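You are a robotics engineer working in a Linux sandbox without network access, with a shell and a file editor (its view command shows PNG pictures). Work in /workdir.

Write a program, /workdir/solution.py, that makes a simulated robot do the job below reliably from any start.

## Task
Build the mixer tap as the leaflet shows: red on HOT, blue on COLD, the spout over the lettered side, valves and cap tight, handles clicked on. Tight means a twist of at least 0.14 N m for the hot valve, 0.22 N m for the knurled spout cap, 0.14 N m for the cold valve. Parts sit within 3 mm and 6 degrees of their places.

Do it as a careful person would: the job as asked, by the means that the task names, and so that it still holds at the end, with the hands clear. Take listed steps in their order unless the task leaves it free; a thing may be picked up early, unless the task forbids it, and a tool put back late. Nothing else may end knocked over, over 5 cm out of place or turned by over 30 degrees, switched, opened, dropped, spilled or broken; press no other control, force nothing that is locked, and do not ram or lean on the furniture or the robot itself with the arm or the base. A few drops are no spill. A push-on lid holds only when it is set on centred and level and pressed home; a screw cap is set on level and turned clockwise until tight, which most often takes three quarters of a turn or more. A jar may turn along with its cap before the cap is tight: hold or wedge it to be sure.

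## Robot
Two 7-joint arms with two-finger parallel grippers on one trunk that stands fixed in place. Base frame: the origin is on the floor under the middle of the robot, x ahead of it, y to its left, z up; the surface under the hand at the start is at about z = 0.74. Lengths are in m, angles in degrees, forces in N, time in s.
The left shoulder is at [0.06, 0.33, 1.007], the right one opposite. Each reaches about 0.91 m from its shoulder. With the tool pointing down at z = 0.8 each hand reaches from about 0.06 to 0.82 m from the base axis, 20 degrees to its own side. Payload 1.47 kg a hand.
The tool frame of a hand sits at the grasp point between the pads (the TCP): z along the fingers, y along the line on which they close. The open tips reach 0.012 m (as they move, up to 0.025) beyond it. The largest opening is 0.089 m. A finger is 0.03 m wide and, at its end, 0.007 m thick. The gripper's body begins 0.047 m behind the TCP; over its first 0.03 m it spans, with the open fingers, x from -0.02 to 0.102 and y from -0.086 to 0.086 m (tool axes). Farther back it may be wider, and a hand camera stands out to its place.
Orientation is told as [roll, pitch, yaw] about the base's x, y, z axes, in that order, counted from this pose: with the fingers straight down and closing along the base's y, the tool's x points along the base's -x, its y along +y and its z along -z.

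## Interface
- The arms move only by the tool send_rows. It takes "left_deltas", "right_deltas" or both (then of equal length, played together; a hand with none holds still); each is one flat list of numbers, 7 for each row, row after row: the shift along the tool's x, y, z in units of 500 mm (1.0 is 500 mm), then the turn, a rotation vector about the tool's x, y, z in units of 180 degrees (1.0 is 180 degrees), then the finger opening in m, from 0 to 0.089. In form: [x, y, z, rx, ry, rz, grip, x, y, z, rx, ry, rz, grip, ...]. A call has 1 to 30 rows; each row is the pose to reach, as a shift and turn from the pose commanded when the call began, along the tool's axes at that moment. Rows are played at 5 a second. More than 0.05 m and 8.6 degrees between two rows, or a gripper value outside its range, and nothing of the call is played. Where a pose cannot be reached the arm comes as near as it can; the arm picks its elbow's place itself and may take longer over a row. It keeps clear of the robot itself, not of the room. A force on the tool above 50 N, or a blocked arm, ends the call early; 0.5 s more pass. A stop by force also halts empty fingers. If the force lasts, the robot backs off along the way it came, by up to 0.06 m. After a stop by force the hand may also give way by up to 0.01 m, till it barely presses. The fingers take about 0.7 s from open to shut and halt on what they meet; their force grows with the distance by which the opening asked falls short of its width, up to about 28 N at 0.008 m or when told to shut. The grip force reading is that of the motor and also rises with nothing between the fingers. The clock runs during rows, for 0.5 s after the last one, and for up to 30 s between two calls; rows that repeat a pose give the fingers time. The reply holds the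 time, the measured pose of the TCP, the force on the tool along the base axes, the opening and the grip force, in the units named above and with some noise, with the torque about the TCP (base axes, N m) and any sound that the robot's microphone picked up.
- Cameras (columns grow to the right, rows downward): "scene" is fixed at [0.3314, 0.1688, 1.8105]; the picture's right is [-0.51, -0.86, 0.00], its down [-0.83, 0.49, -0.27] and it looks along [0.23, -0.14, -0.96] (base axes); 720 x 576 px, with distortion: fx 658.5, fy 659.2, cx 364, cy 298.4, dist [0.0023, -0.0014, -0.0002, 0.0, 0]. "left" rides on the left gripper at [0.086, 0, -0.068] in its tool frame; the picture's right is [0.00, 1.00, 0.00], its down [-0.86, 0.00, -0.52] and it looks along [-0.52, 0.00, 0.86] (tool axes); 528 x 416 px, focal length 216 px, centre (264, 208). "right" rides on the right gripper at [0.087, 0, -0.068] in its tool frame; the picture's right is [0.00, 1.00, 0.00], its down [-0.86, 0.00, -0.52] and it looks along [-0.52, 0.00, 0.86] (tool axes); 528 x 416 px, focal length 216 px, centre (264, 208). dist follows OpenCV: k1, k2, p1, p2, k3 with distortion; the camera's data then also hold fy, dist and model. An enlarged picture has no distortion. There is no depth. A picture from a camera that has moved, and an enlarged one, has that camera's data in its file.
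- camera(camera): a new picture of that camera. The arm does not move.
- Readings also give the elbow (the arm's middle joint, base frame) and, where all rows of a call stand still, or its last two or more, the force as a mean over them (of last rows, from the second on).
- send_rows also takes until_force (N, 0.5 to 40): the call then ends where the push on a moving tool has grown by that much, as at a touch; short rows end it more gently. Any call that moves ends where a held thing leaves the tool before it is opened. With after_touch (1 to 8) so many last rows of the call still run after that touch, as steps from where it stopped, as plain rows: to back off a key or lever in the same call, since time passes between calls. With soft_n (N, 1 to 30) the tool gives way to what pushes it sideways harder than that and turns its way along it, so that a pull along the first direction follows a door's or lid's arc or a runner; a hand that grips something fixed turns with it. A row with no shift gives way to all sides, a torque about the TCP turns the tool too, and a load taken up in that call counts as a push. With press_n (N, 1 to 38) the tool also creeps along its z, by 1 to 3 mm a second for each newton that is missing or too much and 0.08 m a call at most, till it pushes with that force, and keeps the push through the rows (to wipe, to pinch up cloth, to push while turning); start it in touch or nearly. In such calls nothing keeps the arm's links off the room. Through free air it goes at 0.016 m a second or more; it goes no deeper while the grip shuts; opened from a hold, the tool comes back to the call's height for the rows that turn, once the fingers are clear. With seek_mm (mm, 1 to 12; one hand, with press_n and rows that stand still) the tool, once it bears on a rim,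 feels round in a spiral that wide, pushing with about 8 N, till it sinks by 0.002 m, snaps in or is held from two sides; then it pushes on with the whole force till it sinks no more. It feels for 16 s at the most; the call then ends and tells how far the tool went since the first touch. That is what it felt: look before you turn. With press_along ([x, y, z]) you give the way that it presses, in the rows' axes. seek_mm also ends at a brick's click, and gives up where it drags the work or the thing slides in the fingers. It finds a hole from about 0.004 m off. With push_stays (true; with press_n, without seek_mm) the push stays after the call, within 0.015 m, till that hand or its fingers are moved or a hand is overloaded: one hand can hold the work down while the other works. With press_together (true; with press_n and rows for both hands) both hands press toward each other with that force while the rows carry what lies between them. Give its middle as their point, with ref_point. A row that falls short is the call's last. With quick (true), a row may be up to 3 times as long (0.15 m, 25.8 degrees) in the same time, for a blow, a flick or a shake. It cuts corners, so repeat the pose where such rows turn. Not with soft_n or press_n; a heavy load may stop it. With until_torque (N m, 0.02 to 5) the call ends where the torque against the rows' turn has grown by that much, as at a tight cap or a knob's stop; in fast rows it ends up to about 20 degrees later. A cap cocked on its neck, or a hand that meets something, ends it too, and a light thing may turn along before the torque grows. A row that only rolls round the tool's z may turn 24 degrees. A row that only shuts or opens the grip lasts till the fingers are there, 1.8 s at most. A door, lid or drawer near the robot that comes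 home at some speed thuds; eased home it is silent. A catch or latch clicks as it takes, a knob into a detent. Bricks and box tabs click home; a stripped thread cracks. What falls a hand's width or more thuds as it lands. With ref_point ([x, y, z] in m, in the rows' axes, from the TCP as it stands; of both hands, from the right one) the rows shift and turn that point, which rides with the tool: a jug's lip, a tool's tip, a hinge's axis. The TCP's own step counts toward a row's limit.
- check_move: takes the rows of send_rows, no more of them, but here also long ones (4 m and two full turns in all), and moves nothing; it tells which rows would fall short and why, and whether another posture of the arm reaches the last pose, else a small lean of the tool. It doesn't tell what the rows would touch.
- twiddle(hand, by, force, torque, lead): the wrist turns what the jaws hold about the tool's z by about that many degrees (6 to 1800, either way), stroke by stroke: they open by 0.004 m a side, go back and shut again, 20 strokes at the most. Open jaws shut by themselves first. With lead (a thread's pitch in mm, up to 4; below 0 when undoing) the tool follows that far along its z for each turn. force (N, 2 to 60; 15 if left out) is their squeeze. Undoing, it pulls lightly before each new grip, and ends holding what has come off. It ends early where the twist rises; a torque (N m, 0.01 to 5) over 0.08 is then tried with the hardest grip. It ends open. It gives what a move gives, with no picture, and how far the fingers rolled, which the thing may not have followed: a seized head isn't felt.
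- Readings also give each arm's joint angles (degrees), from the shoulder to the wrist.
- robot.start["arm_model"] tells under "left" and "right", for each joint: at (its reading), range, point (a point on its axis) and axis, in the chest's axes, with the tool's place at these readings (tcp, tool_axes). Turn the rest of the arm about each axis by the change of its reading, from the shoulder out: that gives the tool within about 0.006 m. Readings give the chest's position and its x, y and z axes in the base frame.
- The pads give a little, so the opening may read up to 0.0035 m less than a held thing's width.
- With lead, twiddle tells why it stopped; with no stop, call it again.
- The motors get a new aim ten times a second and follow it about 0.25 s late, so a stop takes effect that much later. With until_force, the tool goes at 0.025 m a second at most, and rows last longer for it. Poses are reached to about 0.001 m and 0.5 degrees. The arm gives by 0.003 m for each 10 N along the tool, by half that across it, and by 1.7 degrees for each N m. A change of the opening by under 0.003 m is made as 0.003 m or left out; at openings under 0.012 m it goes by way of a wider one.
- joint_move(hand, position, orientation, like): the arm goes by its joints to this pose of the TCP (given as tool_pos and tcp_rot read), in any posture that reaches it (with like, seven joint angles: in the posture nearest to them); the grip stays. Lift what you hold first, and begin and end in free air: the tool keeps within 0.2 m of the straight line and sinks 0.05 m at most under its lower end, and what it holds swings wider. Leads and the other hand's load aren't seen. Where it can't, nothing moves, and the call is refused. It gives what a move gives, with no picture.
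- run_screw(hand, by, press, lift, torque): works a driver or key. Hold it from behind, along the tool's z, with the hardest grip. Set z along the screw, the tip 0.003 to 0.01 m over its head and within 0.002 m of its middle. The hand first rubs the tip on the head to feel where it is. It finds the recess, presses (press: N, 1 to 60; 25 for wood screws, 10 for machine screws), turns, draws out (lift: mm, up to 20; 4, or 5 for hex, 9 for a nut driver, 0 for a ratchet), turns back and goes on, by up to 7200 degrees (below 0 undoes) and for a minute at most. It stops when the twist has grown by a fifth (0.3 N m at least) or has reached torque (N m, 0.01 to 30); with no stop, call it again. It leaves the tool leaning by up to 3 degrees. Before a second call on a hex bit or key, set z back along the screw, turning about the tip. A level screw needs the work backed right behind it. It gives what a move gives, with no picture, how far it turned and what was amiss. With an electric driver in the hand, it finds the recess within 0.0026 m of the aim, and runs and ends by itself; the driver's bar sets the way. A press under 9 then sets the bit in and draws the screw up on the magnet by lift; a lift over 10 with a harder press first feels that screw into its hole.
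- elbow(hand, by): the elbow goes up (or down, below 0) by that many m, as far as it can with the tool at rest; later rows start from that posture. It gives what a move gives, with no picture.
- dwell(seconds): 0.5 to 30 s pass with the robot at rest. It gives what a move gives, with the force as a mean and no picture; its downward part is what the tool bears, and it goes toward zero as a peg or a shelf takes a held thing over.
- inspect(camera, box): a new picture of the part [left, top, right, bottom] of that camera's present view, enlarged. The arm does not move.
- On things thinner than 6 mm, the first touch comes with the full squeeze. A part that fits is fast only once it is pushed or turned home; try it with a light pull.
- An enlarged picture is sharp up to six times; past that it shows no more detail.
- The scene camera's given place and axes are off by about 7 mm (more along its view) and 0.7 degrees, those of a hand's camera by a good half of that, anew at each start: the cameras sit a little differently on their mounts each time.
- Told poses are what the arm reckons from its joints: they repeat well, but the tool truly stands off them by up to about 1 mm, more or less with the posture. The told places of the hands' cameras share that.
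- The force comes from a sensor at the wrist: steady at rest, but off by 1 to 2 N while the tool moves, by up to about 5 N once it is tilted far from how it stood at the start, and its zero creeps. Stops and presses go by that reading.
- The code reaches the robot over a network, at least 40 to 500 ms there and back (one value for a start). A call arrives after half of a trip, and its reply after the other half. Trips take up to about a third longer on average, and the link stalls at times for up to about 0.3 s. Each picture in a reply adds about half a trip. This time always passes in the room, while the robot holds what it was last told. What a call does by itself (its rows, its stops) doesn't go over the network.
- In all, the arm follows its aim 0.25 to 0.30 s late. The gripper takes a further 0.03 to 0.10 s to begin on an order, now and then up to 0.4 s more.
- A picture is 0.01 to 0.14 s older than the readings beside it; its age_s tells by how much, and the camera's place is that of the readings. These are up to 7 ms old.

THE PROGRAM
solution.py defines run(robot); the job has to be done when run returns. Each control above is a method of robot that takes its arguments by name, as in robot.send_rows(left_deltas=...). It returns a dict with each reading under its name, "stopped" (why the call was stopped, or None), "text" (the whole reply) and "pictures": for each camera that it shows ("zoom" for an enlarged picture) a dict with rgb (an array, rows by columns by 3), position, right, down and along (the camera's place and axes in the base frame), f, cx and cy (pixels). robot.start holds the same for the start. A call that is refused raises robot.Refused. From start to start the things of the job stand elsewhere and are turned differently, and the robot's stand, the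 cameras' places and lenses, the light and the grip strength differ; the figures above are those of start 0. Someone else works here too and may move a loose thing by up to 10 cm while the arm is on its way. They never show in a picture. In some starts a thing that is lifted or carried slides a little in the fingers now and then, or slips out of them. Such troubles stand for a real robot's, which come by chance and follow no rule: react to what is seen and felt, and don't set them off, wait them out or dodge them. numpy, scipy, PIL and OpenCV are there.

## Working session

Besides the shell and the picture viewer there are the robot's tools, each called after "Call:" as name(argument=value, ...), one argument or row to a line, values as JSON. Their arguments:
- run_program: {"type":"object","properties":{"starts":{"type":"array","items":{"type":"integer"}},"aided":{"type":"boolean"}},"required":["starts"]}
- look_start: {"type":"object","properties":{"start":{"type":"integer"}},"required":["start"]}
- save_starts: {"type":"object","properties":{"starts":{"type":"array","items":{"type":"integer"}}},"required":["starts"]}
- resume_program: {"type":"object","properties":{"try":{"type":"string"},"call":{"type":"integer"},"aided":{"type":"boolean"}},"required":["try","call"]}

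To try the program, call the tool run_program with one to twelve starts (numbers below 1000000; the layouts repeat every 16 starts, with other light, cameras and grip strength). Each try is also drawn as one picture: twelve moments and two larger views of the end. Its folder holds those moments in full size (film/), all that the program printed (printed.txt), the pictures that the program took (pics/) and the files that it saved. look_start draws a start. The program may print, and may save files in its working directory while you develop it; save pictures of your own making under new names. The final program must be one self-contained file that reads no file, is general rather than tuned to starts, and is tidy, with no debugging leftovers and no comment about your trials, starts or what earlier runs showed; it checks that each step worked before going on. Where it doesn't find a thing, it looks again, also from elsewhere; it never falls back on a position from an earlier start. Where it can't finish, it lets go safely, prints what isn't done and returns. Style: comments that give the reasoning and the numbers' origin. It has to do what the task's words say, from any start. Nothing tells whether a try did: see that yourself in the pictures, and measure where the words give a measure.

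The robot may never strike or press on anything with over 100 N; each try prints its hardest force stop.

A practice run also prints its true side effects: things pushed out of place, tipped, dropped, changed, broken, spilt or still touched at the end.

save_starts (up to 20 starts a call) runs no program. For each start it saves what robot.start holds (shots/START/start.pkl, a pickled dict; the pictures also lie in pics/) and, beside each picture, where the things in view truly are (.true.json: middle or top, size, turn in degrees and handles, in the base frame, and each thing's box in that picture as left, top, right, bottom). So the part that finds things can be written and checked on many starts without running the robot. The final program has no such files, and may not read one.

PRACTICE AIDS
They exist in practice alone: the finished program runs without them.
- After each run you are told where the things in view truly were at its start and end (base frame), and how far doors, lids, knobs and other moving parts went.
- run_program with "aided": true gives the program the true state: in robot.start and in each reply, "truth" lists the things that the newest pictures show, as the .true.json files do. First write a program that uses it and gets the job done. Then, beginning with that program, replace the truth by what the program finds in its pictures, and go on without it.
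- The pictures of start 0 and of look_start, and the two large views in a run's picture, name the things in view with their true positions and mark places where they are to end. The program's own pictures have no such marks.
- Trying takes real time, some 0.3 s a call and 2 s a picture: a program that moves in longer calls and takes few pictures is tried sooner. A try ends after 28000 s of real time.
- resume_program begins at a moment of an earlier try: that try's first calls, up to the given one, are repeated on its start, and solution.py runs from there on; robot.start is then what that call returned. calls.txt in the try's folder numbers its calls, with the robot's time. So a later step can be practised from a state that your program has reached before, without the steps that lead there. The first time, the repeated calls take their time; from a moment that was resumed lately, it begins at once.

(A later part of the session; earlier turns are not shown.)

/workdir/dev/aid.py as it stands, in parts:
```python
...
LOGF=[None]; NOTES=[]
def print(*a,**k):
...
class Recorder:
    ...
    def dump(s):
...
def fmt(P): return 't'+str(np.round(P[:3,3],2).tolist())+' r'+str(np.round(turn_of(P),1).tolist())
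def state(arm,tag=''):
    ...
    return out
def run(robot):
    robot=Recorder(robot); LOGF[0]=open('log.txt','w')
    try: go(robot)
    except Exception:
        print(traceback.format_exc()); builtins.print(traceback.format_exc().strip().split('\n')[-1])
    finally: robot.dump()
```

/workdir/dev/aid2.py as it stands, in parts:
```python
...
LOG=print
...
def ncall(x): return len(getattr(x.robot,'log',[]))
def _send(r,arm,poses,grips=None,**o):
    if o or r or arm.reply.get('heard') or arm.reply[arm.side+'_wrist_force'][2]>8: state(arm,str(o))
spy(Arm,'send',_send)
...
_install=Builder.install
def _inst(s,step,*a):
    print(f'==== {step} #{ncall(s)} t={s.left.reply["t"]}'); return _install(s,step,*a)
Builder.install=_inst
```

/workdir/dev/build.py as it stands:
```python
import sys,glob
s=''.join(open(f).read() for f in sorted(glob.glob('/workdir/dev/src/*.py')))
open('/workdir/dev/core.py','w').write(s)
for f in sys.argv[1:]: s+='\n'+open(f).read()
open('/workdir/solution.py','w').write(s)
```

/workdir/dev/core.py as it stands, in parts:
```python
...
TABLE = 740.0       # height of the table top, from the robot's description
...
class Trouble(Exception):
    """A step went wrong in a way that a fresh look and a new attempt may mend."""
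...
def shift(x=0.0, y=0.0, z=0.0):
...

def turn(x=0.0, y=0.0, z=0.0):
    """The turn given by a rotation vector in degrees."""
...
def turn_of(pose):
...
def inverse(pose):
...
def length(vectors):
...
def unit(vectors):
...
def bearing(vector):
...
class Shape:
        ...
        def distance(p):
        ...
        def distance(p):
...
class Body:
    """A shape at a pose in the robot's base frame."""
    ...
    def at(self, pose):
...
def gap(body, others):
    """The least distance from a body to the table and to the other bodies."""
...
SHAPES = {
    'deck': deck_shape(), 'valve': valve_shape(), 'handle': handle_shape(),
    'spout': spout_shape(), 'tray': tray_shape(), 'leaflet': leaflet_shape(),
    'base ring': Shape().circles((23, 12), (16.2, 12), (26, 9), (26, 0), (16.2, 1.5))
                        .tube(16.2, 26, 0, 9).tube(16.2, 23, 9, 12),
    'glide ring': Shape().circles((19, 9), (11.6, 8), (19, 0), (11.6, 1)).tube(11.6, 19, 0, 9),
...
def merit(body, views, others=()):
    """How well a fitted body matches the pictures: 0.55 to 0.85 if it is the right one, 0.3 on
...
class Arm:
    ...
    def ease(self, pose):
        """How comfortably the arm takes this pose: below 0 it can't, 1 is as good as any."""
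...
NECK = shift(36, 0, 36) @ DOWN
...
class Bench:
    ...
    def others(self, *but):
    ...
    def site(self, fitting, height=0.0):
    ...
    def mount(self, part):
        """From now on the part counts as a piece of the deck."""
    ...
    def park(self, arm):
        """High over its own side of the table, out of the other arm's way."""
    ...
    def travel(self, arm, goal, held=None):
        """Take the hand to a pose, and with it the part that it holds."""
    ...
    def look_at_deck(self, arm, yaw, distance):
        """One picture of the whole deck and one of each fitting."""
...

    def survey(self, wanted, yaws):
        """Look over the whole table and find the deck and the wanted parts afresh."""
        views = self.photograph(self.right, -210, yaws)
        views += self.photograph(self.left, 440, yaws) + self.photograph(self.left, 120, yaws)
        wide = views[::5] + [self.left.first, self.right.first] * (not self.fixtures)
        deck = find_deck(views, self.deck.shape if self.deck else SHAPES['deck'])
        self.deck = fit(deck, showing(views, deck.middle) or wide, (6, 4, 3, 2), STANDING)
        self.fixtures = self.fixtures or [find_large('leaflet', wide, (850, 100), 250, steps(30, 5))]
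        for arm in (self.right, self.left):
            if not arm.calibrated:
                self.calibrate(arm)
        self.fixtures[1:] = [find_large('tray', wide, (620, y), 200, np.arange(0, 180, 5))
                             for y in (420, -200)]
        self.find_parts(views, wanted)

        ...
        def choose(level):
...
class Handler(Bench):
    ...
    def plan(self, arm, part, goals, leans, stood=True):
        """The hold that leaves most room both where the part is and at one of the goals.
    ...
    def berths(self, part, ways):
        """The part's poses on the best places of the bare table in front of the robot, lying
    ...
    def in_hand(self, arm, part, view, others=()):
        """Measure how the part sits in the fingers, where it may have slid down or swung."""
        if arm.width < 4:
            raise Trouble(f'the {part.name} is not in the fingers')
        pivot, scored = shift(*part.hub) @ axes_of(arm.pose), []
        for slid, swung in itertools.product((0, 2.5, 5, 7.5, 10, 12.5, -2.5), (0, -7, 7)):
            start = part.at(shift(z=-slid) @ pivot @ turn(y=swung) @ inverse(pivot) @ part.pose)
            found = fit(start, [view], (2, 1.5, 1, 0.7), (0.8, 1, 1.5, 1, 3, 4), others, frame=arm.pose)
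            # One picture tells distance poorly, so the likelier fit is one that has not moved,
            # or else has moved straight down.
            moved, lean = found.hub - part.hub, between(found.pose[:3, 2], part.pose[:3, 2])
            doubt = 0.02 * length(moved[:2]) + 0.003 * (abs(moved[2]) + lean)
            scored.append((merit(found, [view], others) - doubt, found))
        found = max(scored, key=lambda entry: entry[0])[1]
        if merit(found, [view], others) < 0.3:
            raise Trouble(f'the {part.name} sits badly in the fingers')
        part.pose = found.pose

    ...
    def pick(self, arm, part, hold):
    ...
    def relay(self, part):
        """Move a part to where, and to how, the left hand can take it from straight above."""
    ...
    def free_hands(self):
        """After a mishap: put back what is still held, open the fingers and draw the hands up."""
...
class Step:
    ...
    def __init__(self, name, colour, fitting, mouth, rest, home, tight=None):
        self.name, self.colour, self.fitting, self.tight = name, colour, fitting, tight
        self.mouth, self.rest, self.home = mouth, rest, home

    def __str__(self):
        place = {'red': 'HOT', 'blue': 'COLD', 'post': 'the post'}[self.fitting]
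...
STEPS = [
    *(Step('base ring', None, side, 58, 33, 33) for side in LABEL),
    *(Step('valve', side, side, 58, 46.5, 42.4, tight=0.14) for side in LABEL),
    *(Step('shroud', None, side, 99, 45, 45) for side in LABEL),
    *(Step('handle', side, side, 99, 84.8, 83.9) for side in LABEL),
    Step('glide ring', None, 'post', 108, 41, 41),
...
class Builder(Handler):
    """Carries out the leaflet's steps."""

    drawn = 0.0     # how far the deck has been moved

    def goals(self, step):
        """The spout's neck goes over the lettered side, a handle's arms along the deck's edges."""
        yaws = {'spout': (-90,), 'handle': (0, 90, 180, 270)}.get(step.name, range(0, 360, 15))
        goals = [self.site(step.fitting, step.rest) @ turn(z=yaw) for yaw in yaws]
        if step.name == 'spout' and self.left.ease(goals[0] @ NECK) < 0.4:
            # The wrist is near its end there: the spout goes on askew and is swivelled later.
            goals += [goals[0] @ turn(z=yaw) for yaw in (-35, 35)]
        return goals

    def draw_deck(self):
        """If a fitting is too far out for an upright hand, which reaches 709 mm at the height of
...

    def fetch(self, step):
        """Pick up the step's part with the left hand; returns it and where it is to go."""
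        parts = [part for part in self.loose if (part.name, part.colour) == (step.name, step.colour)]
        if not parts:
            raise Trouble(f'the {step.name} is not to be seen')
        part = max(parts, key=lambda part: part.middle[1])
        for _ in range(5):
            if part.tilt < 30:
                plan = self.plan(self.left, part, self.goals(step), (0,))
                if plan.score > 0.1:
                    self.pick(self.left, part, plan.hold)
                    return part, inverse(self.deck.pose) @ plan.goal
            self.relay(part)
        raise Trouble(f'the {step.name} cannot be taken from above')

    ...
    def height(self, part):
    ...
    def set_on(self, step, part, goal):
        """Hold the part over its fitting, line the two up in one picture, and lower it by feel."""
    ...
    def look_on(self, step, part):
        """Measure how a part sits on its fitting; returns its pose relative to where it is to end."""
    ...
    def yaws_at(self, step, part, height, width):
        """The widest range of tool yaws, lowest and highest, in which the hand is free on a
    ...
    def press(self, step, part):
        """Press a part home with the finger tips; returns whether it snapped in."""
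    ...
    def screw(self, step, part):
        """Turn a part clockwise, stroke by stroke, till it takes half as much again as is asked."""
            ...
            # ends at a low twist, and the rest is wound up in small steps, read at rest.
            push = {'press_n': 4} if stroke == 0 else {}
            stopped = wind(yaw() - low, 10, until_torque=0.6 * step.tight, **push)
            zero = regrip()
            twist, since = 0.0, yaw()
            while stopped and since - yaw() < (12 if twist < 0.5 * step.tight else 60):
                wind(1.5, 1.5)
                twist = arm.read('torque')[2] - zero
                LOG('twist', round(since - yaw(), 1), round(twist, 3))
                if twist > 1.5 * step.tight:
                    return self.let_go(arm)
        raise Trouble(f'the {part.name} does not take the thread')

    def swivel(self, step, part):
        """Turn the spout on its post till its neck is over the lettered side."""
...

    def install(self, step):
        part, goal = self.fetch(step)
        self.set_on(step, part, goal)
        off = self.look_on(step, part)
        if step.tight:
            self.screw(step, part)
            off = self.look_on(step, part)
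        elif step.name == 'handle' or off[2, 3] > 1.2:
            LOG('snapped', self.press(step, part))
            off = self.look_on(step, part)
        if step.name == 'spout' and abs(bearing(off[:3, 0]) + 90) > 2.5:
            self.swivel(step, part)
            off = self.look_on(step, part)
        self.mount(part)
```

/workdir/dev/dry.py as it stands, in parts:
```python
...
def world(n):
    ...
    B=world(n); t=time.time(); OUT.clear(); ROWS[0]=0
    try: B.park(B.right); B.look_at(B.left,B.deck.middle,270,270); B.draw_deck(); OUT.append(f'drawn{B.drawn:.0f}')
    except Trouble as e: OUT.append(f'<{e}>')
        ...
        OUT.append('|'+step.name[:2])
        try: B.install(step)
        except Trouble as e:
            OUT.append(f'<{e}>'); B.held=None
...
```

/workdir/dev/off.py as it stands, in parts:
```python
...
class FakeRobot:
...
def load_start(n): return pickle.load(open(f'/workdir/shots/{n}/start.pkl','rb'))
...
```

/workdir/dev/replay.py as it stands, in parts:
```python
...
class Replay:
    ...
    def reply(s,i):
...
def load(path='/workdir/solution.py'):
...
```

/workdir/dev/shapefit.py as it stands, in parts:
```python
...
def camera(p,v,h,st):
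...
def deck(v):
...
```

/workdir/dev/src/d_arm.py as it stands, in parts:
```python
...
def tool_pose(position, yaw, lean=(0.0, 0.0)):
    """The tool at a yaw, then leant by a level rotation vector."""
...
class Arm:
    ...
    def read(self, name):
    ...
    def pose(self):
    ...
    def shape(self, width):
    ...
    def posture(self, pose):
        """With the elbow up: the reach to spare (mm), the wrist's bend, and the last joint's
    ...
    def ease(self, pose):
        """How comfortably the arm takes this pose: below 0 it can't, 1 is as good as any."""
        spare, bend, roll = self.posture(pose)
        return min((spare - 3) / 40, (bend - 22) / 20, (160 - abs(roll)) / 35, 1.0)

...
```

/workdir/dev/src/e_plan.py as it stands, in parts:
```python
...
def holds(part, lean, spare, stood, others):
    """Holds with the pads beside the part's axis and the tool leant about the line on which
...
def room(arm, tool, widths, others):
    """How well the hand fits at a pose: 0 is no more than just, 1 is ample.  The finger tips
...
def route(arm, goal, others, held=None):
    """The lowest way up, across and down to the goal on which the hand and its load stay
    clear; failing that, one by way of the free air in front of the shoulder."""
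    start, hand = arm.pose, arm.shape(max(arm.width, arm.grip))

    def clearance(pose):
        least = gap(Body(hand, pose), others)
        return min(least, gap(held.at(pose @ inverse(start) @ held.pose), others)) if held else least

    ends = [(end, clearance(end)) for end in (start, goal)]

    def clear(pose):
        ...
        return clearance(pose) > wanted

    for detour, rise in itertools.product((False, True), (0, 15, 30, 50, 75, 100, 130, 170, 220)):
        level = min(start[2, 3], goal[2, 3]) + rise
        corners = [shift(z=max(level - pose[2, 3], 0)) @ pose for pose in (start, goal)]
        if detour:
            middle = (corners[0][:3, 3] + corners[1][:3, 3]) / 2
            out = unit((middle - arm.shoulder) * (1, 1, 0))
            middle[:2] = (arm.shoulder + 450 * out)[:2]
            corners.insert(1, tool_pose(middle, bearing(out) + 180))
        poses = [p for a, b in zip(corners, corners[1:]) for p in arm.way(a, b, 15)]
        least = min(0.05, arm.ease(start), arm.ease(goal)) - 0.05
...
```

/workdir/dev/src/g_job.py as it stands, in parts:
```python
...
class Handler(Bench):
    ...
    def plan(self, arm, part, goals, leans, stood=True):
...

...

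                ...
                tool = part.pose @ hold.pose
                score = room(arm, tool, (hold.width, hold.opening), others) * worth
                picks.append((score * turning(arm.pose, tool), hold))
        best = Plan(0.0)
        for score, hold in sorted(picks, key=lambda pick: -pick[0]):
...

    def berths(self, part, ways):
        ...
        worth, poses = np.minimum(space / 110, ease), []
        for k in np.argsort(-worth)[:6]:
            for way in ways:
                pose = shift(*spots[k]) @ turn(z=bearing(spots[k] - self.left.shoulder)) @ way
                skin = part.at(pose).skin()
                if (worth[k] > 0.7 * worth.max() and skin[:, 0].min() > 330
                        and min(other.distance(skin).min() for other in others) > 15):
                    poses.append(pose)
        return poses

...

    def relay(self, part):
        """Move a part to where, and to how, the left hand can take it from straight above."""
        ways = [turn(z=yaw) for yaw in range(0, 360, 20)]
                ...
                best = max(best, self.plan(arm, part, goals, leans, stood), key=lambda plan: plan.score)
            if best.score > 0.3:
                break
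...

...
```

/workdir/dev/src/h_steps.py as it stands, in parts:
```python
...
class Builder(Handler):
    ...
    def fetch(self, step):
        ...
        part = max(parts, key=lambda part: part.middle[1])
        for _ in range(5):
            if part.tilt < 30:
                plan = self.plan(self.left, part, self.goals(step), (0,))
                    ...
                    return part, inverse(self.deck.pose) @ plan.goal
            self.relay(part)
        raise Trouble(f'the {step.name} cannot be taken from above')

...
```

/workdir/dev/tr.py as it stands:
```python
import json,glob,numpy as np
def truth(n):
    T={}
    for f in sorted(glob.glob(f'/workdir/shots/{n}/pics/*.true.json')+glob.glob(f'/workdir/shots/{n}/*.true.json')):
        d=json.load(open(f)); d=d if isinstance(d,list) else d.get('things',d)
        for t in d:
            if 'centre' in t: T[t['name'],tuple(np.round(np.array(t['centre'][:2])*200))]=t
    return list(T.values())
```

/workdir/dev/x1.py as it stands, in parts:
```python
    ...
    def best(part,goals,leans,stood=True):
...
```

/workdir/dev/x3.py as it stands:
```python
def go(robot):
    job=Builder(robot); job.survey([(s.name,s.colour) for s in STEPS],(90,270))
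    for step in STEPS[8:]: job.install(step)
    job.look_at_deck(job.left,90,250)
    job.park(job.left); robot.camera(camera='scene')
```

```bash
cd /workdir/dev; python3 - <<'EOF'
def sub(f,a,b):
    s=open(f).read(); assert s.count(a)==1,(f,a,s.count(a)); open(f,'w').write(s.replace(a,b))
sub('src/d_arm.py','''        """How comfortably the arm takes this pose: below 0 it can't, 1 is as good as any."""
        spare, bend, roll = self.posture(pose)
        return min((spare - 3) / 40, (bend - 22) / 20, (160 - abs(roll)) / 35, 1.0)''','''        """How comfortably the arm takes this pose: below 0 it can't, 1 is as good as any.  It
        must be neither stretched nor folded, nor its wrist straight or wound to its end."""
        spare, bend, roll = self.posture(pose)
        return min((spare - 3) / 40, (410 - spare) / 50, (bend - 22) / 20, (160 - abs(roll)) / 35, 1.0)''')
sub('src/e_plan.py','''    for detour, rise in itertools.product((False, True), (0, 15, 30, 50, 75, 100, 130, 170, 220)):
        level = min(start[2, 3], goal[2, 3]) + rise
        corners = [shift(z=max(level - pose[2, 3], 0)) @ pose for pose in (start, goal)]
        if detour:
            middle = (corners[0][:3, 3] + corners[1][:3, 3]) / 2
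            out = unit((middle - arm.shoulder) * (1, 1, 0))
            middle[:2] = (arm.shoulder + 450 * out)[:2]
            corners.insert(1, tool_pose(middle, bearing(out) + 180))
''','''    out = unit((start[:3, 3] + goal[:3, 3] - 2 * arm.shoulder) * (1, 1, 0))
    for (detour, most), rise in itertools.product(((False, 220), (True, 220), (True, 20)),
                                                  (0, 15, 30, 50, 75, 100, 130, 170, 220)):
        level = min(start[2, 3], goal[2, 3]) + rise
        corners = [shift(z=np.clip(level - pose[2, 3], 0, most)) @ pose for pose in (start, goal)]
        if detour:
            corners.insert(1, tool_pose(np.r_[(arm.shoulder + 470 * out)[:2], level], bearing(out) + 180))
''')
EOF
python3 build.py; cat > d3.py <<'EOF'
import sys
from dry import *
B=world(3); B.park(B.right); B.park(B.left)
for s in STEPS[:2]: B.install(s)
part=[b for b in B.loose if b.name=='valve' and b.colour=='red'][0]
B.relay(part); print(fmt(part.pose)); others=B.others(part); arm=B.left
goals=B.berths(part,[turn(z=y) for y in range(0,360,20)]); print({tuple(g[:2,3]) for g in goals})
for lean in (-60,-55,-45,-35,-30,-25,25,30,35,45,55,60):
    for h in holds(part,lean,7,True,others):
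        t=part.pose@h.pose; r=[(room(arm,g@h.pose,(30,42),others),g) for g in goals]; r,g=max(r,key=lambda x:x[0])
        print(lean,round(room(arm,t,(30,44),others),2),np.round(arm.posture(t)),round(gap(Body(arm.shape(44),t),others),1),'|',round(r,2),np.round(arm.posture(g@h.pose)),round(gap(Body(arm.shape(42),g@h.pose),others),1),g[:2,3])
EOF
python3 d3.py
```

```text
t[505.29  73.46 753.  ] r[ 87.26 -25.92 -25.92]
{(np.float64(370.0), np.float64(-50.0)), (np.float64(450.0), np.float64(100.0)), (np.float64(490.0), np.float64(100.0)), (np.float64(370.0), np.float64(0.0)), (np.float64(450.0), np.float64(50.0)), (np.float64(490.0), np.float64(50.0))}
-60 -3.1 [152.  76. -28.] -30.2 | 0.84 [ 241.   39. -130.] 7.0 [490.  50.]
-60 -3.1 [150.  76.  28.] -30.2 | -0.15 [ -3. 155. -70.] -268.8 [450. 100.]
-55 -2.14 [161.  71. -30.] -20.6 | 0.65 [ 241.   42. -137.] 5.7 [490.  50.]
-55 -2.14 [159.  72.  30.] -20.6 | -0.02 [  2. 145.  53.] -256.9 [490.  50.]
-45 -0.31 [178.  62. -35.] -2.3 | 0.42 [ 173.   63. -145.] 3.4 [490.  50.]
-45 -1.59 [175.  63.  35.] -15.1 | -0.06 [  1. 150. -53.] -226.9 [450. 100.]
-35 1.0 [191.  54. -41.] 3.3 | 0.31 [ 86.  88. 149.] 4.6 [490.  50.]
-35 -0.76 [189.  54.  41.] -6.8 | -0.41 [-13. 145.  55.] -191.9 [450.  50.]
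-30 1.0 [195.  50. -46.] 2.8 | 0.31 [ 75.  93. 149.] 4.9 [490.  50.]
-30 -0.37 [194.  50.  45.] -2.9 | -0.32 [-10. 143. -53.] -174.4 [450.  50.]
-25 1.0 [200.  46. -51.] 3.7 | 0.23 [ 20. 115. 152.] 9.9 [370. -50.]
-25 1.0 [199.  47.  50.] 3.3 | -0.21 [ -5. 141. -51.] -153.8 [450.  50.]
25 0.87 [ 199.   47. -130.] 3.7 | -0.01 [  65.  124. -160.] -153.8 [450.  50.]
25 0.87 [200.  46. 129.] 3.7 | -0.09 [402.  70.  -5.] -35.5 [370.   0.]
30 0.72 [ 194.   50. -135.] 2.8 | -0.01 [240. 130. 160.] -174.4 [490. 100.]
30 0.73 [195.  50. 134.] 2.8 | -0.07 [  0. 129. -22.] -25.3 [450.  50.]
35 0.61 [ 189.   54. -139.] 3.5 | -0.11 [194. 126. 164.] -191.9 [450. 100.]
35 0.61 [191.  54. 139.] 3.5 | -0.05 [402.  58.   3.] -18.9 [370.   0.]
45 0.42 [ 175.   63. -145.] 2.9 | -0.06 [  1. 150. 127.] -226.9 [450. 100.]
45 0.42 [178.  62. 145.] 2.9 | -0.07 [  0. 119.  -7.] -2.0 [490.  50.]
55 0.29 [ 159.   72. -150.] 2.1 | -0.02 [   2.  145. -127.] -256.9 [490.  50.]
55 0.28 [161.  71. 150.] 3.1 | 1.0 [241.  42. -43.] 5.7 [490.  50.]
60 -0.73 [ 150.   76. -152.] -6.5 | -0.03 [123. 157. 161.] -268.8 [450.  50.]
60 -0.07 [152.  76. 152.] 0.1 | 1.0 [193.  51. -46.] 7.0 [490.  50.]
```

```bash
cd /workdir/dev; python3 - <<'EOF'
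def sub(f,a,b):
    s=open(f).read(); assert s.count(a)==1,(f,a,s.count(a)); open(f,'w').write(s.replace(a,b))
sub('src/g_job.py','''    def relay(self, part):
        """Move a part to where, and to how, the left hand can take it from straight above."""''','''    def relay(self, part, enough):
        """Move a part to where, and to how, the left hand can take it from straight above.
        The plainest way that scores `enough` is taken."""''')
sub('src/g_job.py','if best.score > 0.3:','if best.score > enough:')
sub('src/h_steps.py','''        for _ in range(5):
            if part.tilt < 30:''','''        for enough in (0.2, 0.1, 0.03, 0.0):
            if part.tilt < 30:''')
sub('src/h_steps.py','self.relay(part)','self.relay(part, enough)')
sub('src/g_job.py','''                score = room(arm, tool, (hold.width, hold.opening), others) * worth
''','''                score = room(arm, tool, (hold.width, hold.opening), others) * worth
                score *= 1 - 0.7 * abs(hold.pose[2, 1])     # a grip by the ends is the less sure
''')
EOF
python3 build.py; sed -i 's/try: B.park(B.right); B.look_at/try: B.park(B.right); B.park(B.left); B.look_at/' dry.py; cat > dryall.sh <<'EOF'
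cd /workdir/dev; (python3 dry.py 0 1 2 3 4 5 6 7 > /tmp/a.txt 2>&1 &  python3 dry.py 8 9 10 11 12 13 14 15 > /tmp/b.txt 2>&1; wait); cat /tmp/a.txt /tmp/b.txt | cut -c1-300
EOF
sh dryall.sh
```

```text
0 7s 375s !ease-0.07 drawn0 |ba L5 |ba L10 |va L7/15 L3/35 L8 |va R3/15e L4/25 L8 |sh L7 |sh R4 L7 |ha L10 |ha R4 L7 |gl L10 |sp <no way to grip the spout> |ca L10
1 5s 376s drawn0 |ba L7 |ba L10 |va L4/25 L10 |va L4/35 L9 |sh L7 |sh R4 L7 |ha L10 |ha L3 |gl L10 |sp R1 L5/11 |ca L10
2 8s 387s drawn0 |ba L7 |ba L10 |va L5/15n L4/25 L9 |va L9 L5/25 L9 |sh L8 |sh L3 |ha L10 |ha L6 |gl L10 |sp R1 L5/11 |ca L10
3 9s 362s drawn0 |ba L5 |ba L8 |va L9/15 L3/35 L7 |va L8 R6/35 L6 |sh L7 |sh R5 L7 |ha L9 |ha L10 |gl L10 |sp <no way to grip the spout> |ca L10
4 9s 452s drawn41 |ba L7 |ba L9 |va L5/25 L6 |va R3/15e L5/35 L10 |sh L9 |sh R5 L8 |ha L5 |ha R8/12 L8 |gl L8 |sp R2 L6/11 |ca L1
5 5s 388s drawn0 |ba L7 |ba L9 |va L4/35 L9 |va L8/55 L9 |sh L4 |sh R6 L7 |ha L8 |ha R7 L7 |gl L10 |sp R1 L5/11 |ca L10
6 7s 395s !ease-0.09 drawn0 |ba L6 |ba L10 |va L2n L3/35 L8 |va L5/25 L9 |sh L10 |sh R4 L7 |ha L9 |ha L3 |gl L10 |sp R1 L5/11 |ca L10
7 7s 437s drawn0 |ba L7 |ba L10 |va L9/15 R4/25 L6 |va L4/35 L9 |sh L10/24 L9 |sh R4 L7 |ha L10 |ha L3 |gl L10 |sp R1 L5/11 |ca L10
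8 8s 386s !ease-0.21 drawn0 |ba L5 |ba L10 |va L5 L3/35 L8 |va R5/15 L3/35 L8 |sh L6 |sh R3 L6 |ha L10 |ha R3 L6 |gl L10 |sp <no way to grip the spout> |ca L10
9 6s 387s drawn0 |ba L7 |ba L10 |va L2/15e L4/25 L9 |va L2/25n L9 |sh L9 |sh R4 L7 |ha L10 |ha L5 |gl L10 |sp R1 L5/11 |ca L10
10 7s 404s !ease-0.49 drawn0 |ba L4 |ba L8 |va L3/15e L4/25 L9 |va L4/25 L6 |sh L7 |sh R7 L7 |ha L9 |ha R7 L5 |gl L10 |sp R1 L5/11 |ca L10
11 7s 387s !ease-0.16 drawn0 |ba L7 |ba L10 |va L5/60 L7 |va L4/35 L9 |sh L10/24 L7 |sh R4 L7 |ha L6 |ha L3 |gl L10 |sp R1 L5/11 |ca L10
12 6s 325s !ease-0.19 drawn0 |ba L5 |ba L8 |va L3/35 L7 |va L3/25 L8 |sh L4 |sh R3 L6 |ha L10 |ha L7 |gl L10 |sp <no way to grip the spout> |ca L10
13 7s 365s !ease-0.39 !ease-0.07 drawn0 |ba L5 |ba L10 |va L3/15e L3/35 L8 |va L4/15 L4/25 L8 |sh L10/24 L6 |sh R3 L6 |ha L10 |ha L7 |gl L10 |sp <no way to grip the spout> |ca L10
14 7s 420s !ease-0.52 drawn42 |ba L7 |ba R5 L10 |va L6/35 L6 |va L6/35 L10 |sh L5 |sh R6 L10 |ha L4 |ha R6 L10 |gl L10 |sp R7 L5/11 |ca L10
15 6s 386s !ease-0.19 drawn0 |ba L5 |ba L9 |va L3/35 L8 |va R3/15e L3/35 L8 |sh L9/24 L6 |sh R4 L7 |ha L10 |ha R4 L7 |gl L10 |sp <no way to grip the spout> |ca L10
```

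```bash
cd /workdir/dev; cat > d4.py <<'EOF'
from dry import *
B=world(0)
for x in (370,410,450,490):
    s=''
    for y in range(-100,160,50):
        r=[]
        for yaw in range(0,360,10):
            t=shift(x,y,TABLE)@turn(z=yaw)@shift(x=-17)@turn(y=11.3)@shift(x=-19)@NECK
            r.append((round(min(min(a.ease(t),a.ease(shift(z=35)@t)+.05) for a in (B.left,B.right)),2),yaw))
        s+=f'{max(r)[0]:5.2f}@{max(r)[1]:3d} '
    print(x,s)
for x in (370,410,450,490): print(x,[round(B.left.posture(tool_pose((x,y,775),180))[1]) for y in range(-100,260,50)])
EOF
python3 d4.py
```

```text
370  0.32@350  0.29@350  0.38@  0  0.29@ 10  0.32@ 10  0.35@280 
410  0.35@ 80  0.26@ 80  0.34@  0  0.25@280  0.35@280  0.45@280 
450  0.44@ 80  0.36@ 80  0.29@  0  0.36@280  0.44@280  0.56@270 
490  0.59@ 90  0.45@ 90  0.37@280  0.45@270  0.59@270  0.76@270 
370 [38, 34, 31, 29, 27, 25, 24, 24]
410 [40, 37, 33, 31, 29, 27, 26, 25]
450 [43, 39, 36, 33, 31, 29, 28, 27]
490 [47, 43, 39, 36, 34, 32, 31, 30]
```

```bash
cd /workdir/dev; python3 - <<'EOF'
from dry import *
import glob
rows=[]
for f in sorted(glob.glob('/workdir/runs/0*/log.pkl')):
    st,rec=pickle.load(open(f,'rb')); 
    for side in ('left','right'):
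        a=Arm(FakeRobot(st),side)
        for i,(n,k,r) in enumerate(rec):
            if side+'_deltas' in k:
                a.reply=r; p=a.posture(a.pose); q=r[side+'_joint angles']
                rows.append((round(p[1]),f.split('/')[3],i+1,side[0],np.round(p).astype(int).tolist(),np.round(q).astype(int).tolist(),r['stopped'] and r['stopped'][:30]))
rows.sort(key=lambda r:r[0]); print(len(rows))
last=None
for r in rows[:60]:
    if last!=(r[1],r[2]//8): print(*r[1:])
    last=(r[1],r[2]//8)
EOF
```

```text
1172
005_start0 18 l [360, 21, 21] [62, 10, -39, 150, 17, 23, 8] stopped in row 12 (left hand):
005_start0 28 l [361, 23, 22] [64, 8, -41, 151, 12, 24, 13] stopped in row 9 (left hand): 
005_start0 43 l [361, 23, 22] [64, 7, -41, 151, 11, 24, 13] stopped in row 9 (left hand): 
005_start0 33 l [360, 24, 21] [64, 7, -41, 151, 12, 24, 12] stopped in row 9 (left hand): 
009_start0 164 l [390, 25, -97] [85, -6, -65, 156, -12, 26, -89] None
005_start0 69 l [350, 26, 52] [7, -20, -12, 149, 5, 26, 63] None
005_start0 96 l [372, 27, 31] [27, 0, -14, 153, 0, 28, 31] None
005_start0 20 l [361, 28, 22] [66, 0, -45, 151, 0, 28, 21] None
005_start0 25 l [360, 28, 21] [66, 1, -45, 151, 1, 28, 20] None
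005_start0 36 l [361, 28, 20] [65, 0, -44, 151, 1, 28, 20] None
005_start0 70 l [392, 28, 18] [23, 5, -42, 144, 107, 19, 54] None
005_start0 16 l [358, 29, 21] [62, 1, -41, 150, 1, 29, 20] None
005_start0 26 l [359, 29, 22] [66, 1, -45, 151, 0, 29, 21] None
005_start0 32 l [358, 29, 21] [65, 1, -44, 150, 1, 29, 20] None
005_start0 40 l [358, 29, 21] [65, 1, -44, 150, 1, 29, 20] None
009_start0 166 l [388, 29, -97] [82, -12, -62, 156, -21, 32, -82] None
010_start0 278 r [279, 29, -9] [24, 16, 14, 134, -9, 30, 15] stopped in row 6 (right hand):
011_start1 106 l [265, 29, 145] [7, 18, 15, 131, -10, 30, 151] None
010_start0 222 r [274, 30, 11] [24, 17, 15, 133, -9, 31, -5] stopped in row 6 (right hand):
005_start0 78 l [382, 31, 22] [20, 10, -42, 144, 107, 27, 56] None
005_start0 51 l [250, 32, 85] [44, 28, -43, 126, 32, 37, 62] None
005_start0 72 l [382, 32, 20] [20, 12, -42, 144, 108, 28, 55] None
007_start0 56 l [250, 32, 85] [46, 29, -46, 126, 34, 38, 60] None
008_start0 56 l [250, 32, 85] [47, 29, -46, 126, 35, 38, 60] None
009_start0 56 l [249, 32, 85] [47, 30, -46, 126, 34, 38, 60] None
010_start0 79 l [250, 32, -5] [-2, 20, 2, 128, -2, 32, -4] None
010_start0 80 l [250, 32, -5] [-2, 20, 2, 128, -2, 32, -4] None
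010_start0 220 r [277, 32, 12] [23, 15, 16, 133, -7, 33, -6] None
010_start0 276 r [276, 32, -9] [23, 15, 15, 133, -7, 33, 14] None
010_start19 79 l [253, 32, -6] [-10, 20, 5, 128, -3, 32, -4] None
010_start19 80 l [253, 32, -6] [-10, 20, 5, 128, -2, 32, -4] None
011_start1 108 l [264, 32, 145] [7, 15, 16, 131, -8, 33, 150] None
005_start0 93 l [366, 33, 31] [26, -5, -14, 152, -1, 34, 32] None
005_start0 99 l [369, 34, 31] [26, -6, -13, 153, -2, 34, 33] None
```

```bash
cd /workdir/dev; python3 - <<'EOF'
def sub(f,a,b):
    s=open(f).read(); assert s.count(a)==1,(f,a,s.count(a)); open(f,'w').write(s.replace(a,b))
sub('src/d_arm.py','(bend - 22) / 20','(bend - 15) / 20')
sub('src/g_job.py','''        for k in np.argsort(-worth)[:6]:
            for way in ways:
                pose = shift(*spots[k]) @ turn(z=bearing(spots[k] - self.left.shoulder)) @ way
                skin = part.at(pose).skin()
                if (worth[k] > 0.7 * worth.max() and skin[:, 0].min() > 330
                        and min(other.distance(skin).min() for other in others) > 15):
                    poses.append(pose)
''','''        for k, way in itertools.product(np.argsort(-worth)[:10], ways):
            pose = shift(*spots[k]) @ turn(z=bearing(spots[k] - self.left.shoulder)) @ way
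            skin = part.at(pose).skin()
            if (worth[k] > 0.7 * worth.max() and skin[:, 0].min() > 330
                    and min(other.distance(skin).min() for other in others) > 15):
                poses.append(pose)
''')
EOF
python3 build.py; sh dryall.sh
```

```text
0 6s 409s !ease-0.07 drawn0 |ba L8 |ba L10 |va L3/35 L10 |va R3/15e L3/30 L10 |sh L10 |sh R9 L6 |ha L10 |ha R9 L6 |gl L10 |sp R3 L5/11 |ca L10
1 10s 382s drawn0 |ba L10 |ba L10 |va L10/15 L2/25 L9 |va L4/35 L10 |sh L10 |sh R10 L7 |ha L10 |ha L3 |gl L10 |sp R10 L6/11 |ca L10
2 8s 390s drawn0 |ba L10 |ba L10 |va L5/15n L4/25 L10 |va R10 L5/25 L10 |sh L10 |sh L3 |ha L10 |ha L6 |gl L10 |sp R5 L6/11 |ca L10
3 12s 408s drawn0 |ba L8 |ba L10 |va L10/15 L3/35 L10 |va L8 R6/25 L10 |sh L10 |sh R8 L6 |ha L9 |ha L10 |gl L10 |sp R7 L6/11 |ca L10
4 9s 443s drawn41 |ba L7 |ba L10 |va L5/25 L6 |va R3/15e R6/30 L10 |sh L9 |sh R10 L10 |ha L5 |ha R9/12 L9 |gl L8 |sp R2 L6/11 |ca L1
5 6s 386s drawn0 |ba L10 |ba L10 |va L4/35 L10 |va L8/55 L10 |sh L8 |sh R9 L10 |ha L8 |ha R10 L10 |gl L10 |sp R6 L4/11 |ca L10
6 10s 395s !ease-0.09 drawn0 |ba L10 |ba L10 |va L3n L3/35 L10 |va R8/35 L8 |sh L10 |sh R10 L7 |ha L9 |ha L3 |gl L10 |sp R10 L6/11 |ca L10
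7 9s 418s drawn0 |ba L10 |ba L10 |va L9/15 R7/35 L7 |va L4/35 L10 |sh L4 |sh R10 L7 |ha L10 |ha L3 |gl L10 |sp R5 L6/11 |ca L10
8 6s 389s !ease-0.21 drawn0 |ba L8 |ba L10 |va L2/35n L10 |va L3/35 L10 |sh L10 |sh R8 L8 |ha L10 |ha R8 L8 |gl L10 |sp R3 L5/11 |ca L10
9 7s 386s drawn0 |ba L10 |ba L10 |va L2e L3/35 L10 |va R2/25n L9 |sh L10 |sh R10 L7 |ha L10 |ha L5 |gl L10 |sp R7 L6/11 |ca L10
10 8s 404s !ease-0.49 drawn0 |ba L8 |ba L8 |va L3/15e L3/35 L10 |va L4/25 L6 |sh L10 |sh R10 L7 |ha L10 |ha R10 L5 |gl L10 |sp R5 L6/11 |ca L10
11 7s 375s !ease-0.16 drawn0 |ba L8 |ba L10 |va L5/60 L7 |va R5/35 L9 |sh L4 |sh R10 L8 |ha L6 |ha L3 |gl L10 |sp R7 L6/11 |ca L10
12 6s 370s !ease-0.19 drawn0 |ba L8 |ba L10 |va L2/35 L10 |va R4/30 L7 |sh L8 |sh R9 L6 |ha L10 |ha L7 |gl L10 |sp R5 L6/11 |ca L10
13 10s 403s !ease-0.39 !ease-0.07 drawn0 |ba L8 |ba L10 |va L3/15e R6/35 L8 |va L7/15 R6/35 L8 |sh L4 |sh R9 L8 |ha L10 |ha L7 |gl L10 |sp R9 L6/11 |ca L10
14 8s 420s !ease-0.52 drawn42 |ba L7 |ba R10 L7 |va L5/25 L6 |va L5/25 L10 |sh L7 |sh R10 L8 |ha L4 |ha R9 L7 |gl L10 |sp R7 L5/11 |ca L10
15 7s 428s !ease-0.19 drawn0 |ba L8 |ba L9 |va L3/35 L10 |va R3/15e L3/35 L10 |sh L9/24 L8 |sh R9 L6 |ha L10 |ha R9 L6 |gl L10 |sp R3 L5/11 |ca L10
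```

```bash
cd /workdir/dev; python3 - <<'EOF'
def sub(f,a,b):
    s=open(f).read(); assert s.count(a)==1,(f,a,s.count(a)); open(f,'w').write(s.replace(a,b))
f='src/h_steps.py'
sub(f,'''    def fetch(self, step):
        """Pick up the step's part with the left hand; returns it and where it is to go."""
        parts = [part for part in self.loose if (part.name, part.colour) == (step.name, step.colour)]
        if not parts:
            raise Trouble(f'the {step.name} is not to be seen')
        part = max(parts, key=lambda part: part.middle[1])
        for enough''','''    def choose(self, step):
        """The loose part for a step.  Of two alike, HOT gets the one further left."""
        parts = [part for part in self.loose if (part.name, part.colour) == step.kind]
        if not parts:
            raise Trouble(f'the {step.name} is not to be seen')
        return max(parts, key=lambda part: part.middle[1])

    def fetch(self, step, part):
        """Pick up a part with the left hand; returns where on the deck it is to go."""
        for enough''')
sub(f,'''                if plan.score > 0.1:
                    self.pick(self.left, part, plan.hold)
                    return part, inverse(self.deck.pose) @ plan.goal''','''                if plan.score > enough:
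                    self.pick(self.left, part, plan.hold)
                    return inverse(self.deck.pose) @ plan.goal''')
sub(f,'''        self.mouth, self.rest, self.home = mouth, rest, home
''','''        self.mouth, self.rest, self.home = mouth, rest, home
        self.kind = name, colour
''')
sub(f,"                LOG('twist', round(since - yaw(), 1), round(twist, 3))\n","")
s=open(f).read()
a=s.index('    def install(self, step):')
s=s[:a]+'''    def fasten(self, step, part):
        """Screw or press home a part that rests on its fitting, and see that it is there."""
        off = self.look_on(step, part)
        if not self.seated(step, part):
            raise Trouble(f'the {part.name} sits askew')
        if step.tight:
            self.screw(step, part)
            off = self.look_on(step, part)
        elif step.name == 'handle' or off[2, 3] > 1.2:
            self.clicked |= self.press(step, part)
            off = self.look_on(step, part)
        if step.name == 'spout' and abs(bearing(off[:3, 0]) + 90) > 2.5:
            self.swivel(step, part)
            off = self.look_on(step, part)
        if step.name == 'handle' and not self.clicked:
            raise Trouble('the handle has not clicked')
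        if length(off[:3, 3]) > 2.2 or part.tilt > 4:
            raise Trouble(f'the {part.name} is not home')

    def seated(self, step, part):
        return self.height(part) < 0.4 * step.mouth + 0.6 * step.rest and part.tilt < 6

    def recover(self, step, attempt):
        """After a mishap, the step's part if it is on its fitting; else all is looked for anew,
        from other sides than before."""
        self.free_hands()
        part = Body(SHAPES[step.name], self.site(step.fitting, step.rest), *step.kind)
        try:
            self.look_from_side(step)
            self.look_on(step, part)
        except Trouble:
            self.survey([later.kind for later in STEPS[STEPS.index(step):]], attempt)
            return None
        twins = [twin for twin in self.loose if (twin.name, twin.colour) == step.kind]
        if len(twins) >= sum(later.kind == step.kind for later in STEPS[STEPS.index(step):]):
            self.loose.remove(min(twins, key=lambda twin: length(twin.hub - part.hub)))
        self.loose.append(part)
        return part

    def look_from_side(self, step):
        low, high = self.yaws_at(step, None, step.mouth + 40, 40)
        self.left.grip = 60.0
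        self.travel(self.left, tool_pose(self.site(step.fitting, step.mouth + 70)[:3, 3], (low + high) / 2))

    def install(self, step):
        """Carry out a step, with fresh attempts after mishaps; returns whether it is done."""
        self.clicked = False
        for attempt in range(6):
            try:
                part = self.recover(step, attempt) if attempt else None
                if not (part and self.seated(step, part)):
                    self.draw_deck()
                    part = part or self.choose(step)
                    self.set_on(step, part, self.fetch(step, part))
                self.fasten(step, part)
                self.mount(part)
                return True
            except (Trouble, self.robot.Refused) as trouble:
                print(f'{step}: {trouble}.')
        return False

    def begin(self):
        for attempt in range(4):
            try:
                self.survey([step.kind for step in STEPS], attempt)
                return True
            except (Trouble, self.robot.Refused) as trouble:
                print(f'Looking over the table: {trouble}.')
        return False


def run(robot):
    job = Builder(robot)
    if job.begin():
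        for step in STEPS:
            if not job.install(step):
                break
    try:
        job.free_hands()
        job.park(job.left)
    except (Trouble, robot.Refused) as trouble:
        print(f'Drawing back: {trouble}.')
    undone = ', '.join(map(str, STEPS[len(job.fitted):]))
    print(f'Not done: {undone}.' if undone else 'The tap is built.')
'''
s=s.replace("    drawn = 0.0     # how far the deck has been moved\n","    drawn = 0.0         # how far the deck has been moved\n    clicked = False     # whether the present step's part was heard to snap in\n")
s=s.replace('''        if merit(found, [view], others) < 0.3:
            raise Trouble(f'the {part.name} is not on its fitting')''','''        if merit(found, [view], others) < 0.45:
            raise Trouble(f'the {part.name} is not on its fitting')''')
open(f,'w').write(s)
sub('src/f_bench.py','''    def survey(self, wanted, yaws):
        """Look over the whole table and find the deck and the wanted parts afresh."""
''','''    def survey(self, wanted, attempt):
        """Look over the whole table and find the deck and the wanted parts afresh; each attempt
        does so from other sides."""
        yaws = np.array([90, 270]) + (0, 30, -30)[attempt % 3]
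''')
# dev
sub('aid.py','''def run(robot):
    robot=Recorder(robot); LOGF[0]=open('log.txt','w')''','''go=run
def run(robot):
    robot=Recorder(robot); LOGF[0]=open('log.txt','w')''')
sub('aid2.py','''    if o or r or arm.reply.get('heard')''','''    if len(poses)==4 and arm.grip==0 and length(turn_of(inverse(poses[0])@poses[1]))>.5 and length((poses[0]-poses[1])[:3,3])<.1: state(arm,'wind')
    elif o or r or arm.reply.get('heard')''')
sub('aid2.py','''    print(f'==== {step} #{ncall(s)} t={s.left.reply["t"]}'); return _install(s,step,*a)''','''    print(f'==== {step} #{ncall(s)} t={s.left.reply["t"]}'); s.robot.dump(); return _install(s,step,*a)''')
sub('dry.py','''        try: B.install(step)
''','''        try: B.clicked=False; p=B.choose(step); B.set_on(step,p,B.fetch(step,p)); B.fasten(step,p); B.mount(p)
''')
open('x4.py','w').write('''_go=go
def go(robot):
    jobs=[]; init=Builder.__init__
    def keep(s,r): init(s,r); jobs.append(s)
    Builder.__init__=keep
    _go(robot)
    job=jobs[0]; builtins.print(len(job.fitted),'fitted, t',job.left.reply['t'],'calls',len(robot.log))
    job.look_at_deck(job.left,90,250); job.park(job.left); robot.camera(camera='scene')
''')
EOF
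python3 build.py dev/aid.py 2>/dev/null; cd /workdir; python3 dev/build.py dev/aid.py dev/aid2.py dev/x4.py; python3 -m pyflakes dev/core.py 2>&1 | head; cd dev; python3 dry.py 4
```

```text
python3.13: No module named pyflakes
4 9s 452s drawn41 |ba L7 |ba L10 |va L5/25 L6 |va R3/15e R6/30 L10 |sh L9 |sh R10 L10 |ha L5 |ha R9/12 L9 |gl L8 |sp R2 L6/11 |ca L10/24 L10
```

```bash
cd /workdir; head -5 runs/012_start2/printed.txt; cd dev; python3 - <<'EOF'
from off import *
print({n:load_start(n)['left_tool_pos'] for n in (2,7,9,0,4,14)})
EOF
cat > x5.py <<'EOF'
def go(robot,_go=go):
    if any(length(np.array(robot.start['left_tool_pos'])-p)<.0004 for p in POST): del STEPS[:8]
    _go(robot)
EOF
python3 - <<'EOF'
from off import *
s='POST='+str([load_start(n)['left_tool_pos'] for n in (7,9)])+'\n'
open('x5.py','a').write(s)
EOF
cd ..; python3 dev/build.py dev/aid.py dev/aid2.py dev/x4.py dev/x5.py; tail -5 solution.py
```

```text
<run_path>.Trouble: something is under the spout
{2: [0.4171, 0.1993, 1.0423], 7: [0.4573, 0.1905, 0.9955], 9: [0.4227, 0.1886, 1.0235], 0: [0.3826, 0.0834, 1.0712], 4: [0.4403, 0.1432, 1.0539], 14: [0.4536, 0.0909, 1.0196]}

def go(robot,_go=go):
    if any(length(np.array(robot.start['left_tool_pos'])-p)<.0004 for p in POST): del STEPS[:8]
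    _go(robot)
POST=[[0.4573, 0.1905, 0.9955], [0.4227, 0.1886, 1.0235]]
```

Call:
run_program(
  starts=[7,9,2,4],
)

```text
start 7: the program ran to its end; ended at 353 s after 180 calls; force stops 0; side effects: none; picture: runs/013_start7/film.png
truly, at the start (base frame, m): marble tap deck middle [0.597, 0.205, 0.794], turned 53.0 degrees; chrome base ring middle [0.58, 0.422, 0.75], turned -90.0 degrees; chrome shroud middle [0.39, 0.437, 0.758], turned -34.0 degrees; chrome base ring middle [0.58, -0.022, 0.75], turned -90.0 degrees; chrome shroud middle [0.58, -0.192, 0.762], turned -90.0 degrees; white glide ring middle [0.675, 0.512, 0.748], turned -90.0 degrees; swan neck spout middle [0.7, -0.167, 0.779], turned 0.0 degrees; hot valve middle [0.38, 0.552, 0.753], turned -67.0 degrees; hot cross handle middle [0.675, 0.422, 0.758], turned -90.0 degrees; cold valve middle [0.452, -0.048, 0.753], turned -19.0 degrees; cold cross handle middle [0.675, -0.022, 0.758], turned -90.0 degrees; knurled spout cap middle [0.675, 0.597, 0.755], turned -90.0 degrees; second tap tray middle [0.655, -0.112, 0.753], turned -90.0 degrees
truly, at the end (base frame, m): marble tap deck middle [0.597, 0.205, 0.794], turned 53.0 degrees; chrome base ring middle [0.58, 0.422, 0.75], turned -90.0 degrees; chrome shroud middle [0.39, 0.437, 0.758], turned -34.0 degrees; chrome base ring middle [0.58, -0.022, 0.75], turned -90.0 degrees; chrome shroud middle [0.58, -0.192, 0.762], turned -90.0 degrees; white glide ring middle [0.586, 0.214, 0.785], turned -110.0 degrees; swan neck spout middle [0.628, 0.18, 0.825], turned 51.0 degrees; hot valve middle [0.38, 0.552, 0.753], turned -67.0 degrees; hot cross handle middle [0.675, 0.422, 0.758], turned -90.0 degrees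; cold valve middle [0.452, -0.048, 0.753], turned -19.0 degrees; cold cross handle middle [0.675, -0.022, 0.758], turned -90.0 degrees; knurled spout cap middle [0.586, 0.214, 0.846], turned -137.0 degrees; first tap tray middle [0.655, 0.512, 0.747], turned -90.0 degrees
3 fitted, t 344.0 calls 172

start 9: the program ran to its end; ended at 415 s after 193 calls; force stops 0; side effects: none; picture: runs/013_start9/film.png
truly, at the start (base frame, m): marble tap deck middle [0.581, 0.195, 0.794], turned -38.0 degrees; chrome base ring middle [0.566, 0.433, 0.75], turned -96.0 degrees; chrome shroud middle [0.552, 0.645, 0.762], turned 63.0 degrees; chrome base ring middle [0.57, -0.027, 0.75], turned -91.0 degrees; chrome shroud middle [0.569, -0.197, 0.762], turned -91.0 degrees; white glide ring middle [0.67, 0.513, 0.748], turned -96.0 degrees; swan neck spout middle [0.689, -0.173, 0.779], turned -1.0 degrees; hot valve middle [0.487, 0.452, 0.753], turned -9.0 degrees; hot cross handle middle [0.661, 0.423, 0.758], turned -96.0 degrees; cold valve middle [0.496, -0.052, 0.756], turned 80.0 degrees; cold cross handle middle [0.665, -0.028, 0.758], turned -91.0 degrees; knurled spout cap middle [0.678, 0.597, 0.755], turned -96.0 degrees; second tap tray middle [0.645, -0.117, 0.753], turned -91.0 degrees
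truly, at the end (base frame, m): marble tap deck middle [0.581, 0.195, 0.794], turned -38.0 degrees; chrome base ring middle [0.566, 0.433, 0.75], turned -96.0 degrees; chrome shroud middle [0.552, 0.645, 0.762], turned 63.0 degrees; chrome base ring middle [0.57, -0.027, 0.75], turned -91.0 degrees; chrome shroud middle [0.569, -0.197, 0.762], turned -91.0 degrees; white glide ring middle [0.59, 0.206, 0.785], turned -122.0 degrees; swan neck spout middle [0.554, 0.165, 0.825], turned -41.0 degrees; hot valve middle [0.487, 0.452, 0.753], turned -9.0 degrees; hot cross handle middle [0.661, 0.423, 0.758], turned -96.0 degrees; cold valve middle [0.496, -0.052, 0.756], turned 80.0 degrees; cold cross handle middle [0.665, -0.028, 0.758], turned -91.0 degrees; knurled spout cap middle [0.589, 0.206, 0.846], turned -144.0 degrees; first tap tray middle [0.65, 0.515, 0.747], turned -96.0 degrees
3 fitted, t 404.3 calls 185

start 2: the program ran to its end; ended at 1008 s after 456 calls; force stops 0; side effects: none; picture: runs/013_start2/film.png
truly, at the start (base frame, m): marble tap deck middle [0.615, 0.229, 0.794], turned -15.0 degrees; chrome base ring middle [0.577, 0.415, 0.75], turned -85.0 degrees; chrome shroud middle [0.544, 0.573, 0.762], turned -95.0 degrees; chrome base ring middle [0.568, -0.014, 0.75], turned -96.0 degrees; chrome shroud middle [0.551, -0.183, 0.762], turned -96.0 degrees; white glide ring middle [0.664, 0.513, 0.748], turned -85.0 degrees; swan neck spout middle [0.673, -0.17, 0.779], turned -6.0 degrees; hot valve middle [0.542, 0.497, 0.757], turned 22.0 degrees; hot cross handle middle [0.672, 0.423, 0.758], turned -85.0 degrees; cold valve middle [0.539, -0.079, 0.758], turned -62.0 degrees; cold cross handle middle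 [0.662, -0.023, 0.758], turned -96.0 degrees; knurled spout cap middle [0.657, 0.598, 0.755], turned -85.0 degrees; second tap tray middle [0.634, -0.111, 0.753], turned -96.0 degrees
truly, at the end (base frame, m): marble tap deck middle [0.615, 0.229, 0.794], turned -15.0 degrees; chrome base ring middle [0.534, 0.266, 0.779], turned -115.0 degrees; chrome shroud middle [0.534, 0.265, 0.803], turned -140.0 degrees; chrome base ring middle [0.704, 0.22, 0.779], turned -66.0 degrees; chrome shroud middle [0.704, 0.22, 0.803], turned -66.0 degrees; white glide ring middle [0.619, 0.243, 0.785], turned -87.0 degrees; swan neck spout middle [0.604, 0.191, 0.825], turned -17.0 degrees; hot valve middle [0.534, 0.266, 0.81], turned -158.0 degrees; hot cross handle middle [0.534, 0.266, 0.838], turned -105.0 degrees; cold valve middle [0.704, 0.22, 0.81], turned -24.0 degrees; cold cross handle middle [0.704, 0.22, 0.838], turned -105.0 degrees; knurled spout cap middle [0.619, 0.243, 0.846], turned -124.0 degrees; first tap tray middle [0.645, 0.511, 0.747], turned -85.0 degrees
11 fitted, t 996.1 calls 448

start 4: the program ran to its end; ended at 1380 s after 740 calls; force stops 0; side effects: none; picture: runs/013_start4/film.png
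truly, at the start (base frame, m): marble tap deck middle [0.688, 0.168, 0.794], turned 151.0 degrees; chrome base ring middle [0.63, 0.422, 0.75], turned -90.0 degrees; chrome shroud middle [0.601, 0.579, 0.762], turned -102.0 degrees; chrome base ring middle [0.63, -0.022, 0.75], turned -90.0 degrees; chrome shroud middle [0.63, -0.192, 0.762], turned -90.0 degrees; white glide ring middle [0.725, 0.512, 0.748], turned -90.0 degrees; swan neck spout middle [0.75, -0.167, 0.779], turned 0.0 degrees; hot valve middle [0.443, 0.436, 0.753], turned 84.0 degrees; hot cross handle middle [0.725, 0.422, 0.758], turned -90.0 degrees; cold valve middle [0.628, -0.137, 0.757], turned 97.0 degrees; cold cross handle middle [0.725, -0.022, 0.758], turned -90.0 degrees; knurled spout cap middle [0.725, 0.597, 0.755], turned -90.0 degrees; second tap tray middle [0.705, -0.112, 0.753], turned -90.0 degrees
truly, at the end (base frame, m): marble tap deck middle [0.649, 0.182, 0.794], turned 147.0 degrees; chrome base ring middle [0.568, 0.218, 0.779], turned -103.0 degrees; chrome shroud middle [0.716, 0.123, 0.803], turned 151.0 degrees; chrome base ring middle [0.716, 0.122, 0.779], turned -77.0 degrees; chrome shroud middle [0.569, 0.218, 0.803], turned -48.0 degrees; white glide ring middle [0.642, 0.171, 0.785], turned -123.0 degrees; swan neck spout middle [0.672, 0.218, 0.838], turned 147.0 degrees; hot valve middle [0.716, 0.123, 0.81], turned -27.0 degrees; hot cross handle middle [0.716, 0.123, 0.838], turned -123.0 degrees; cold valve middle [0.568, 0.218, 0.81], turned -99.0 degrees; cold cross handle middle [0.568, 0.218, 0.838], turned -123.0 degrees; knurled spout cap middle [0.725, 0.597, 0.755], turned -90.0 degrees; first tap tray middle [0.705, 0.512, 0.747],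 turned -90.0 degrees
9 fitted, t 1370.2 calls 732
```

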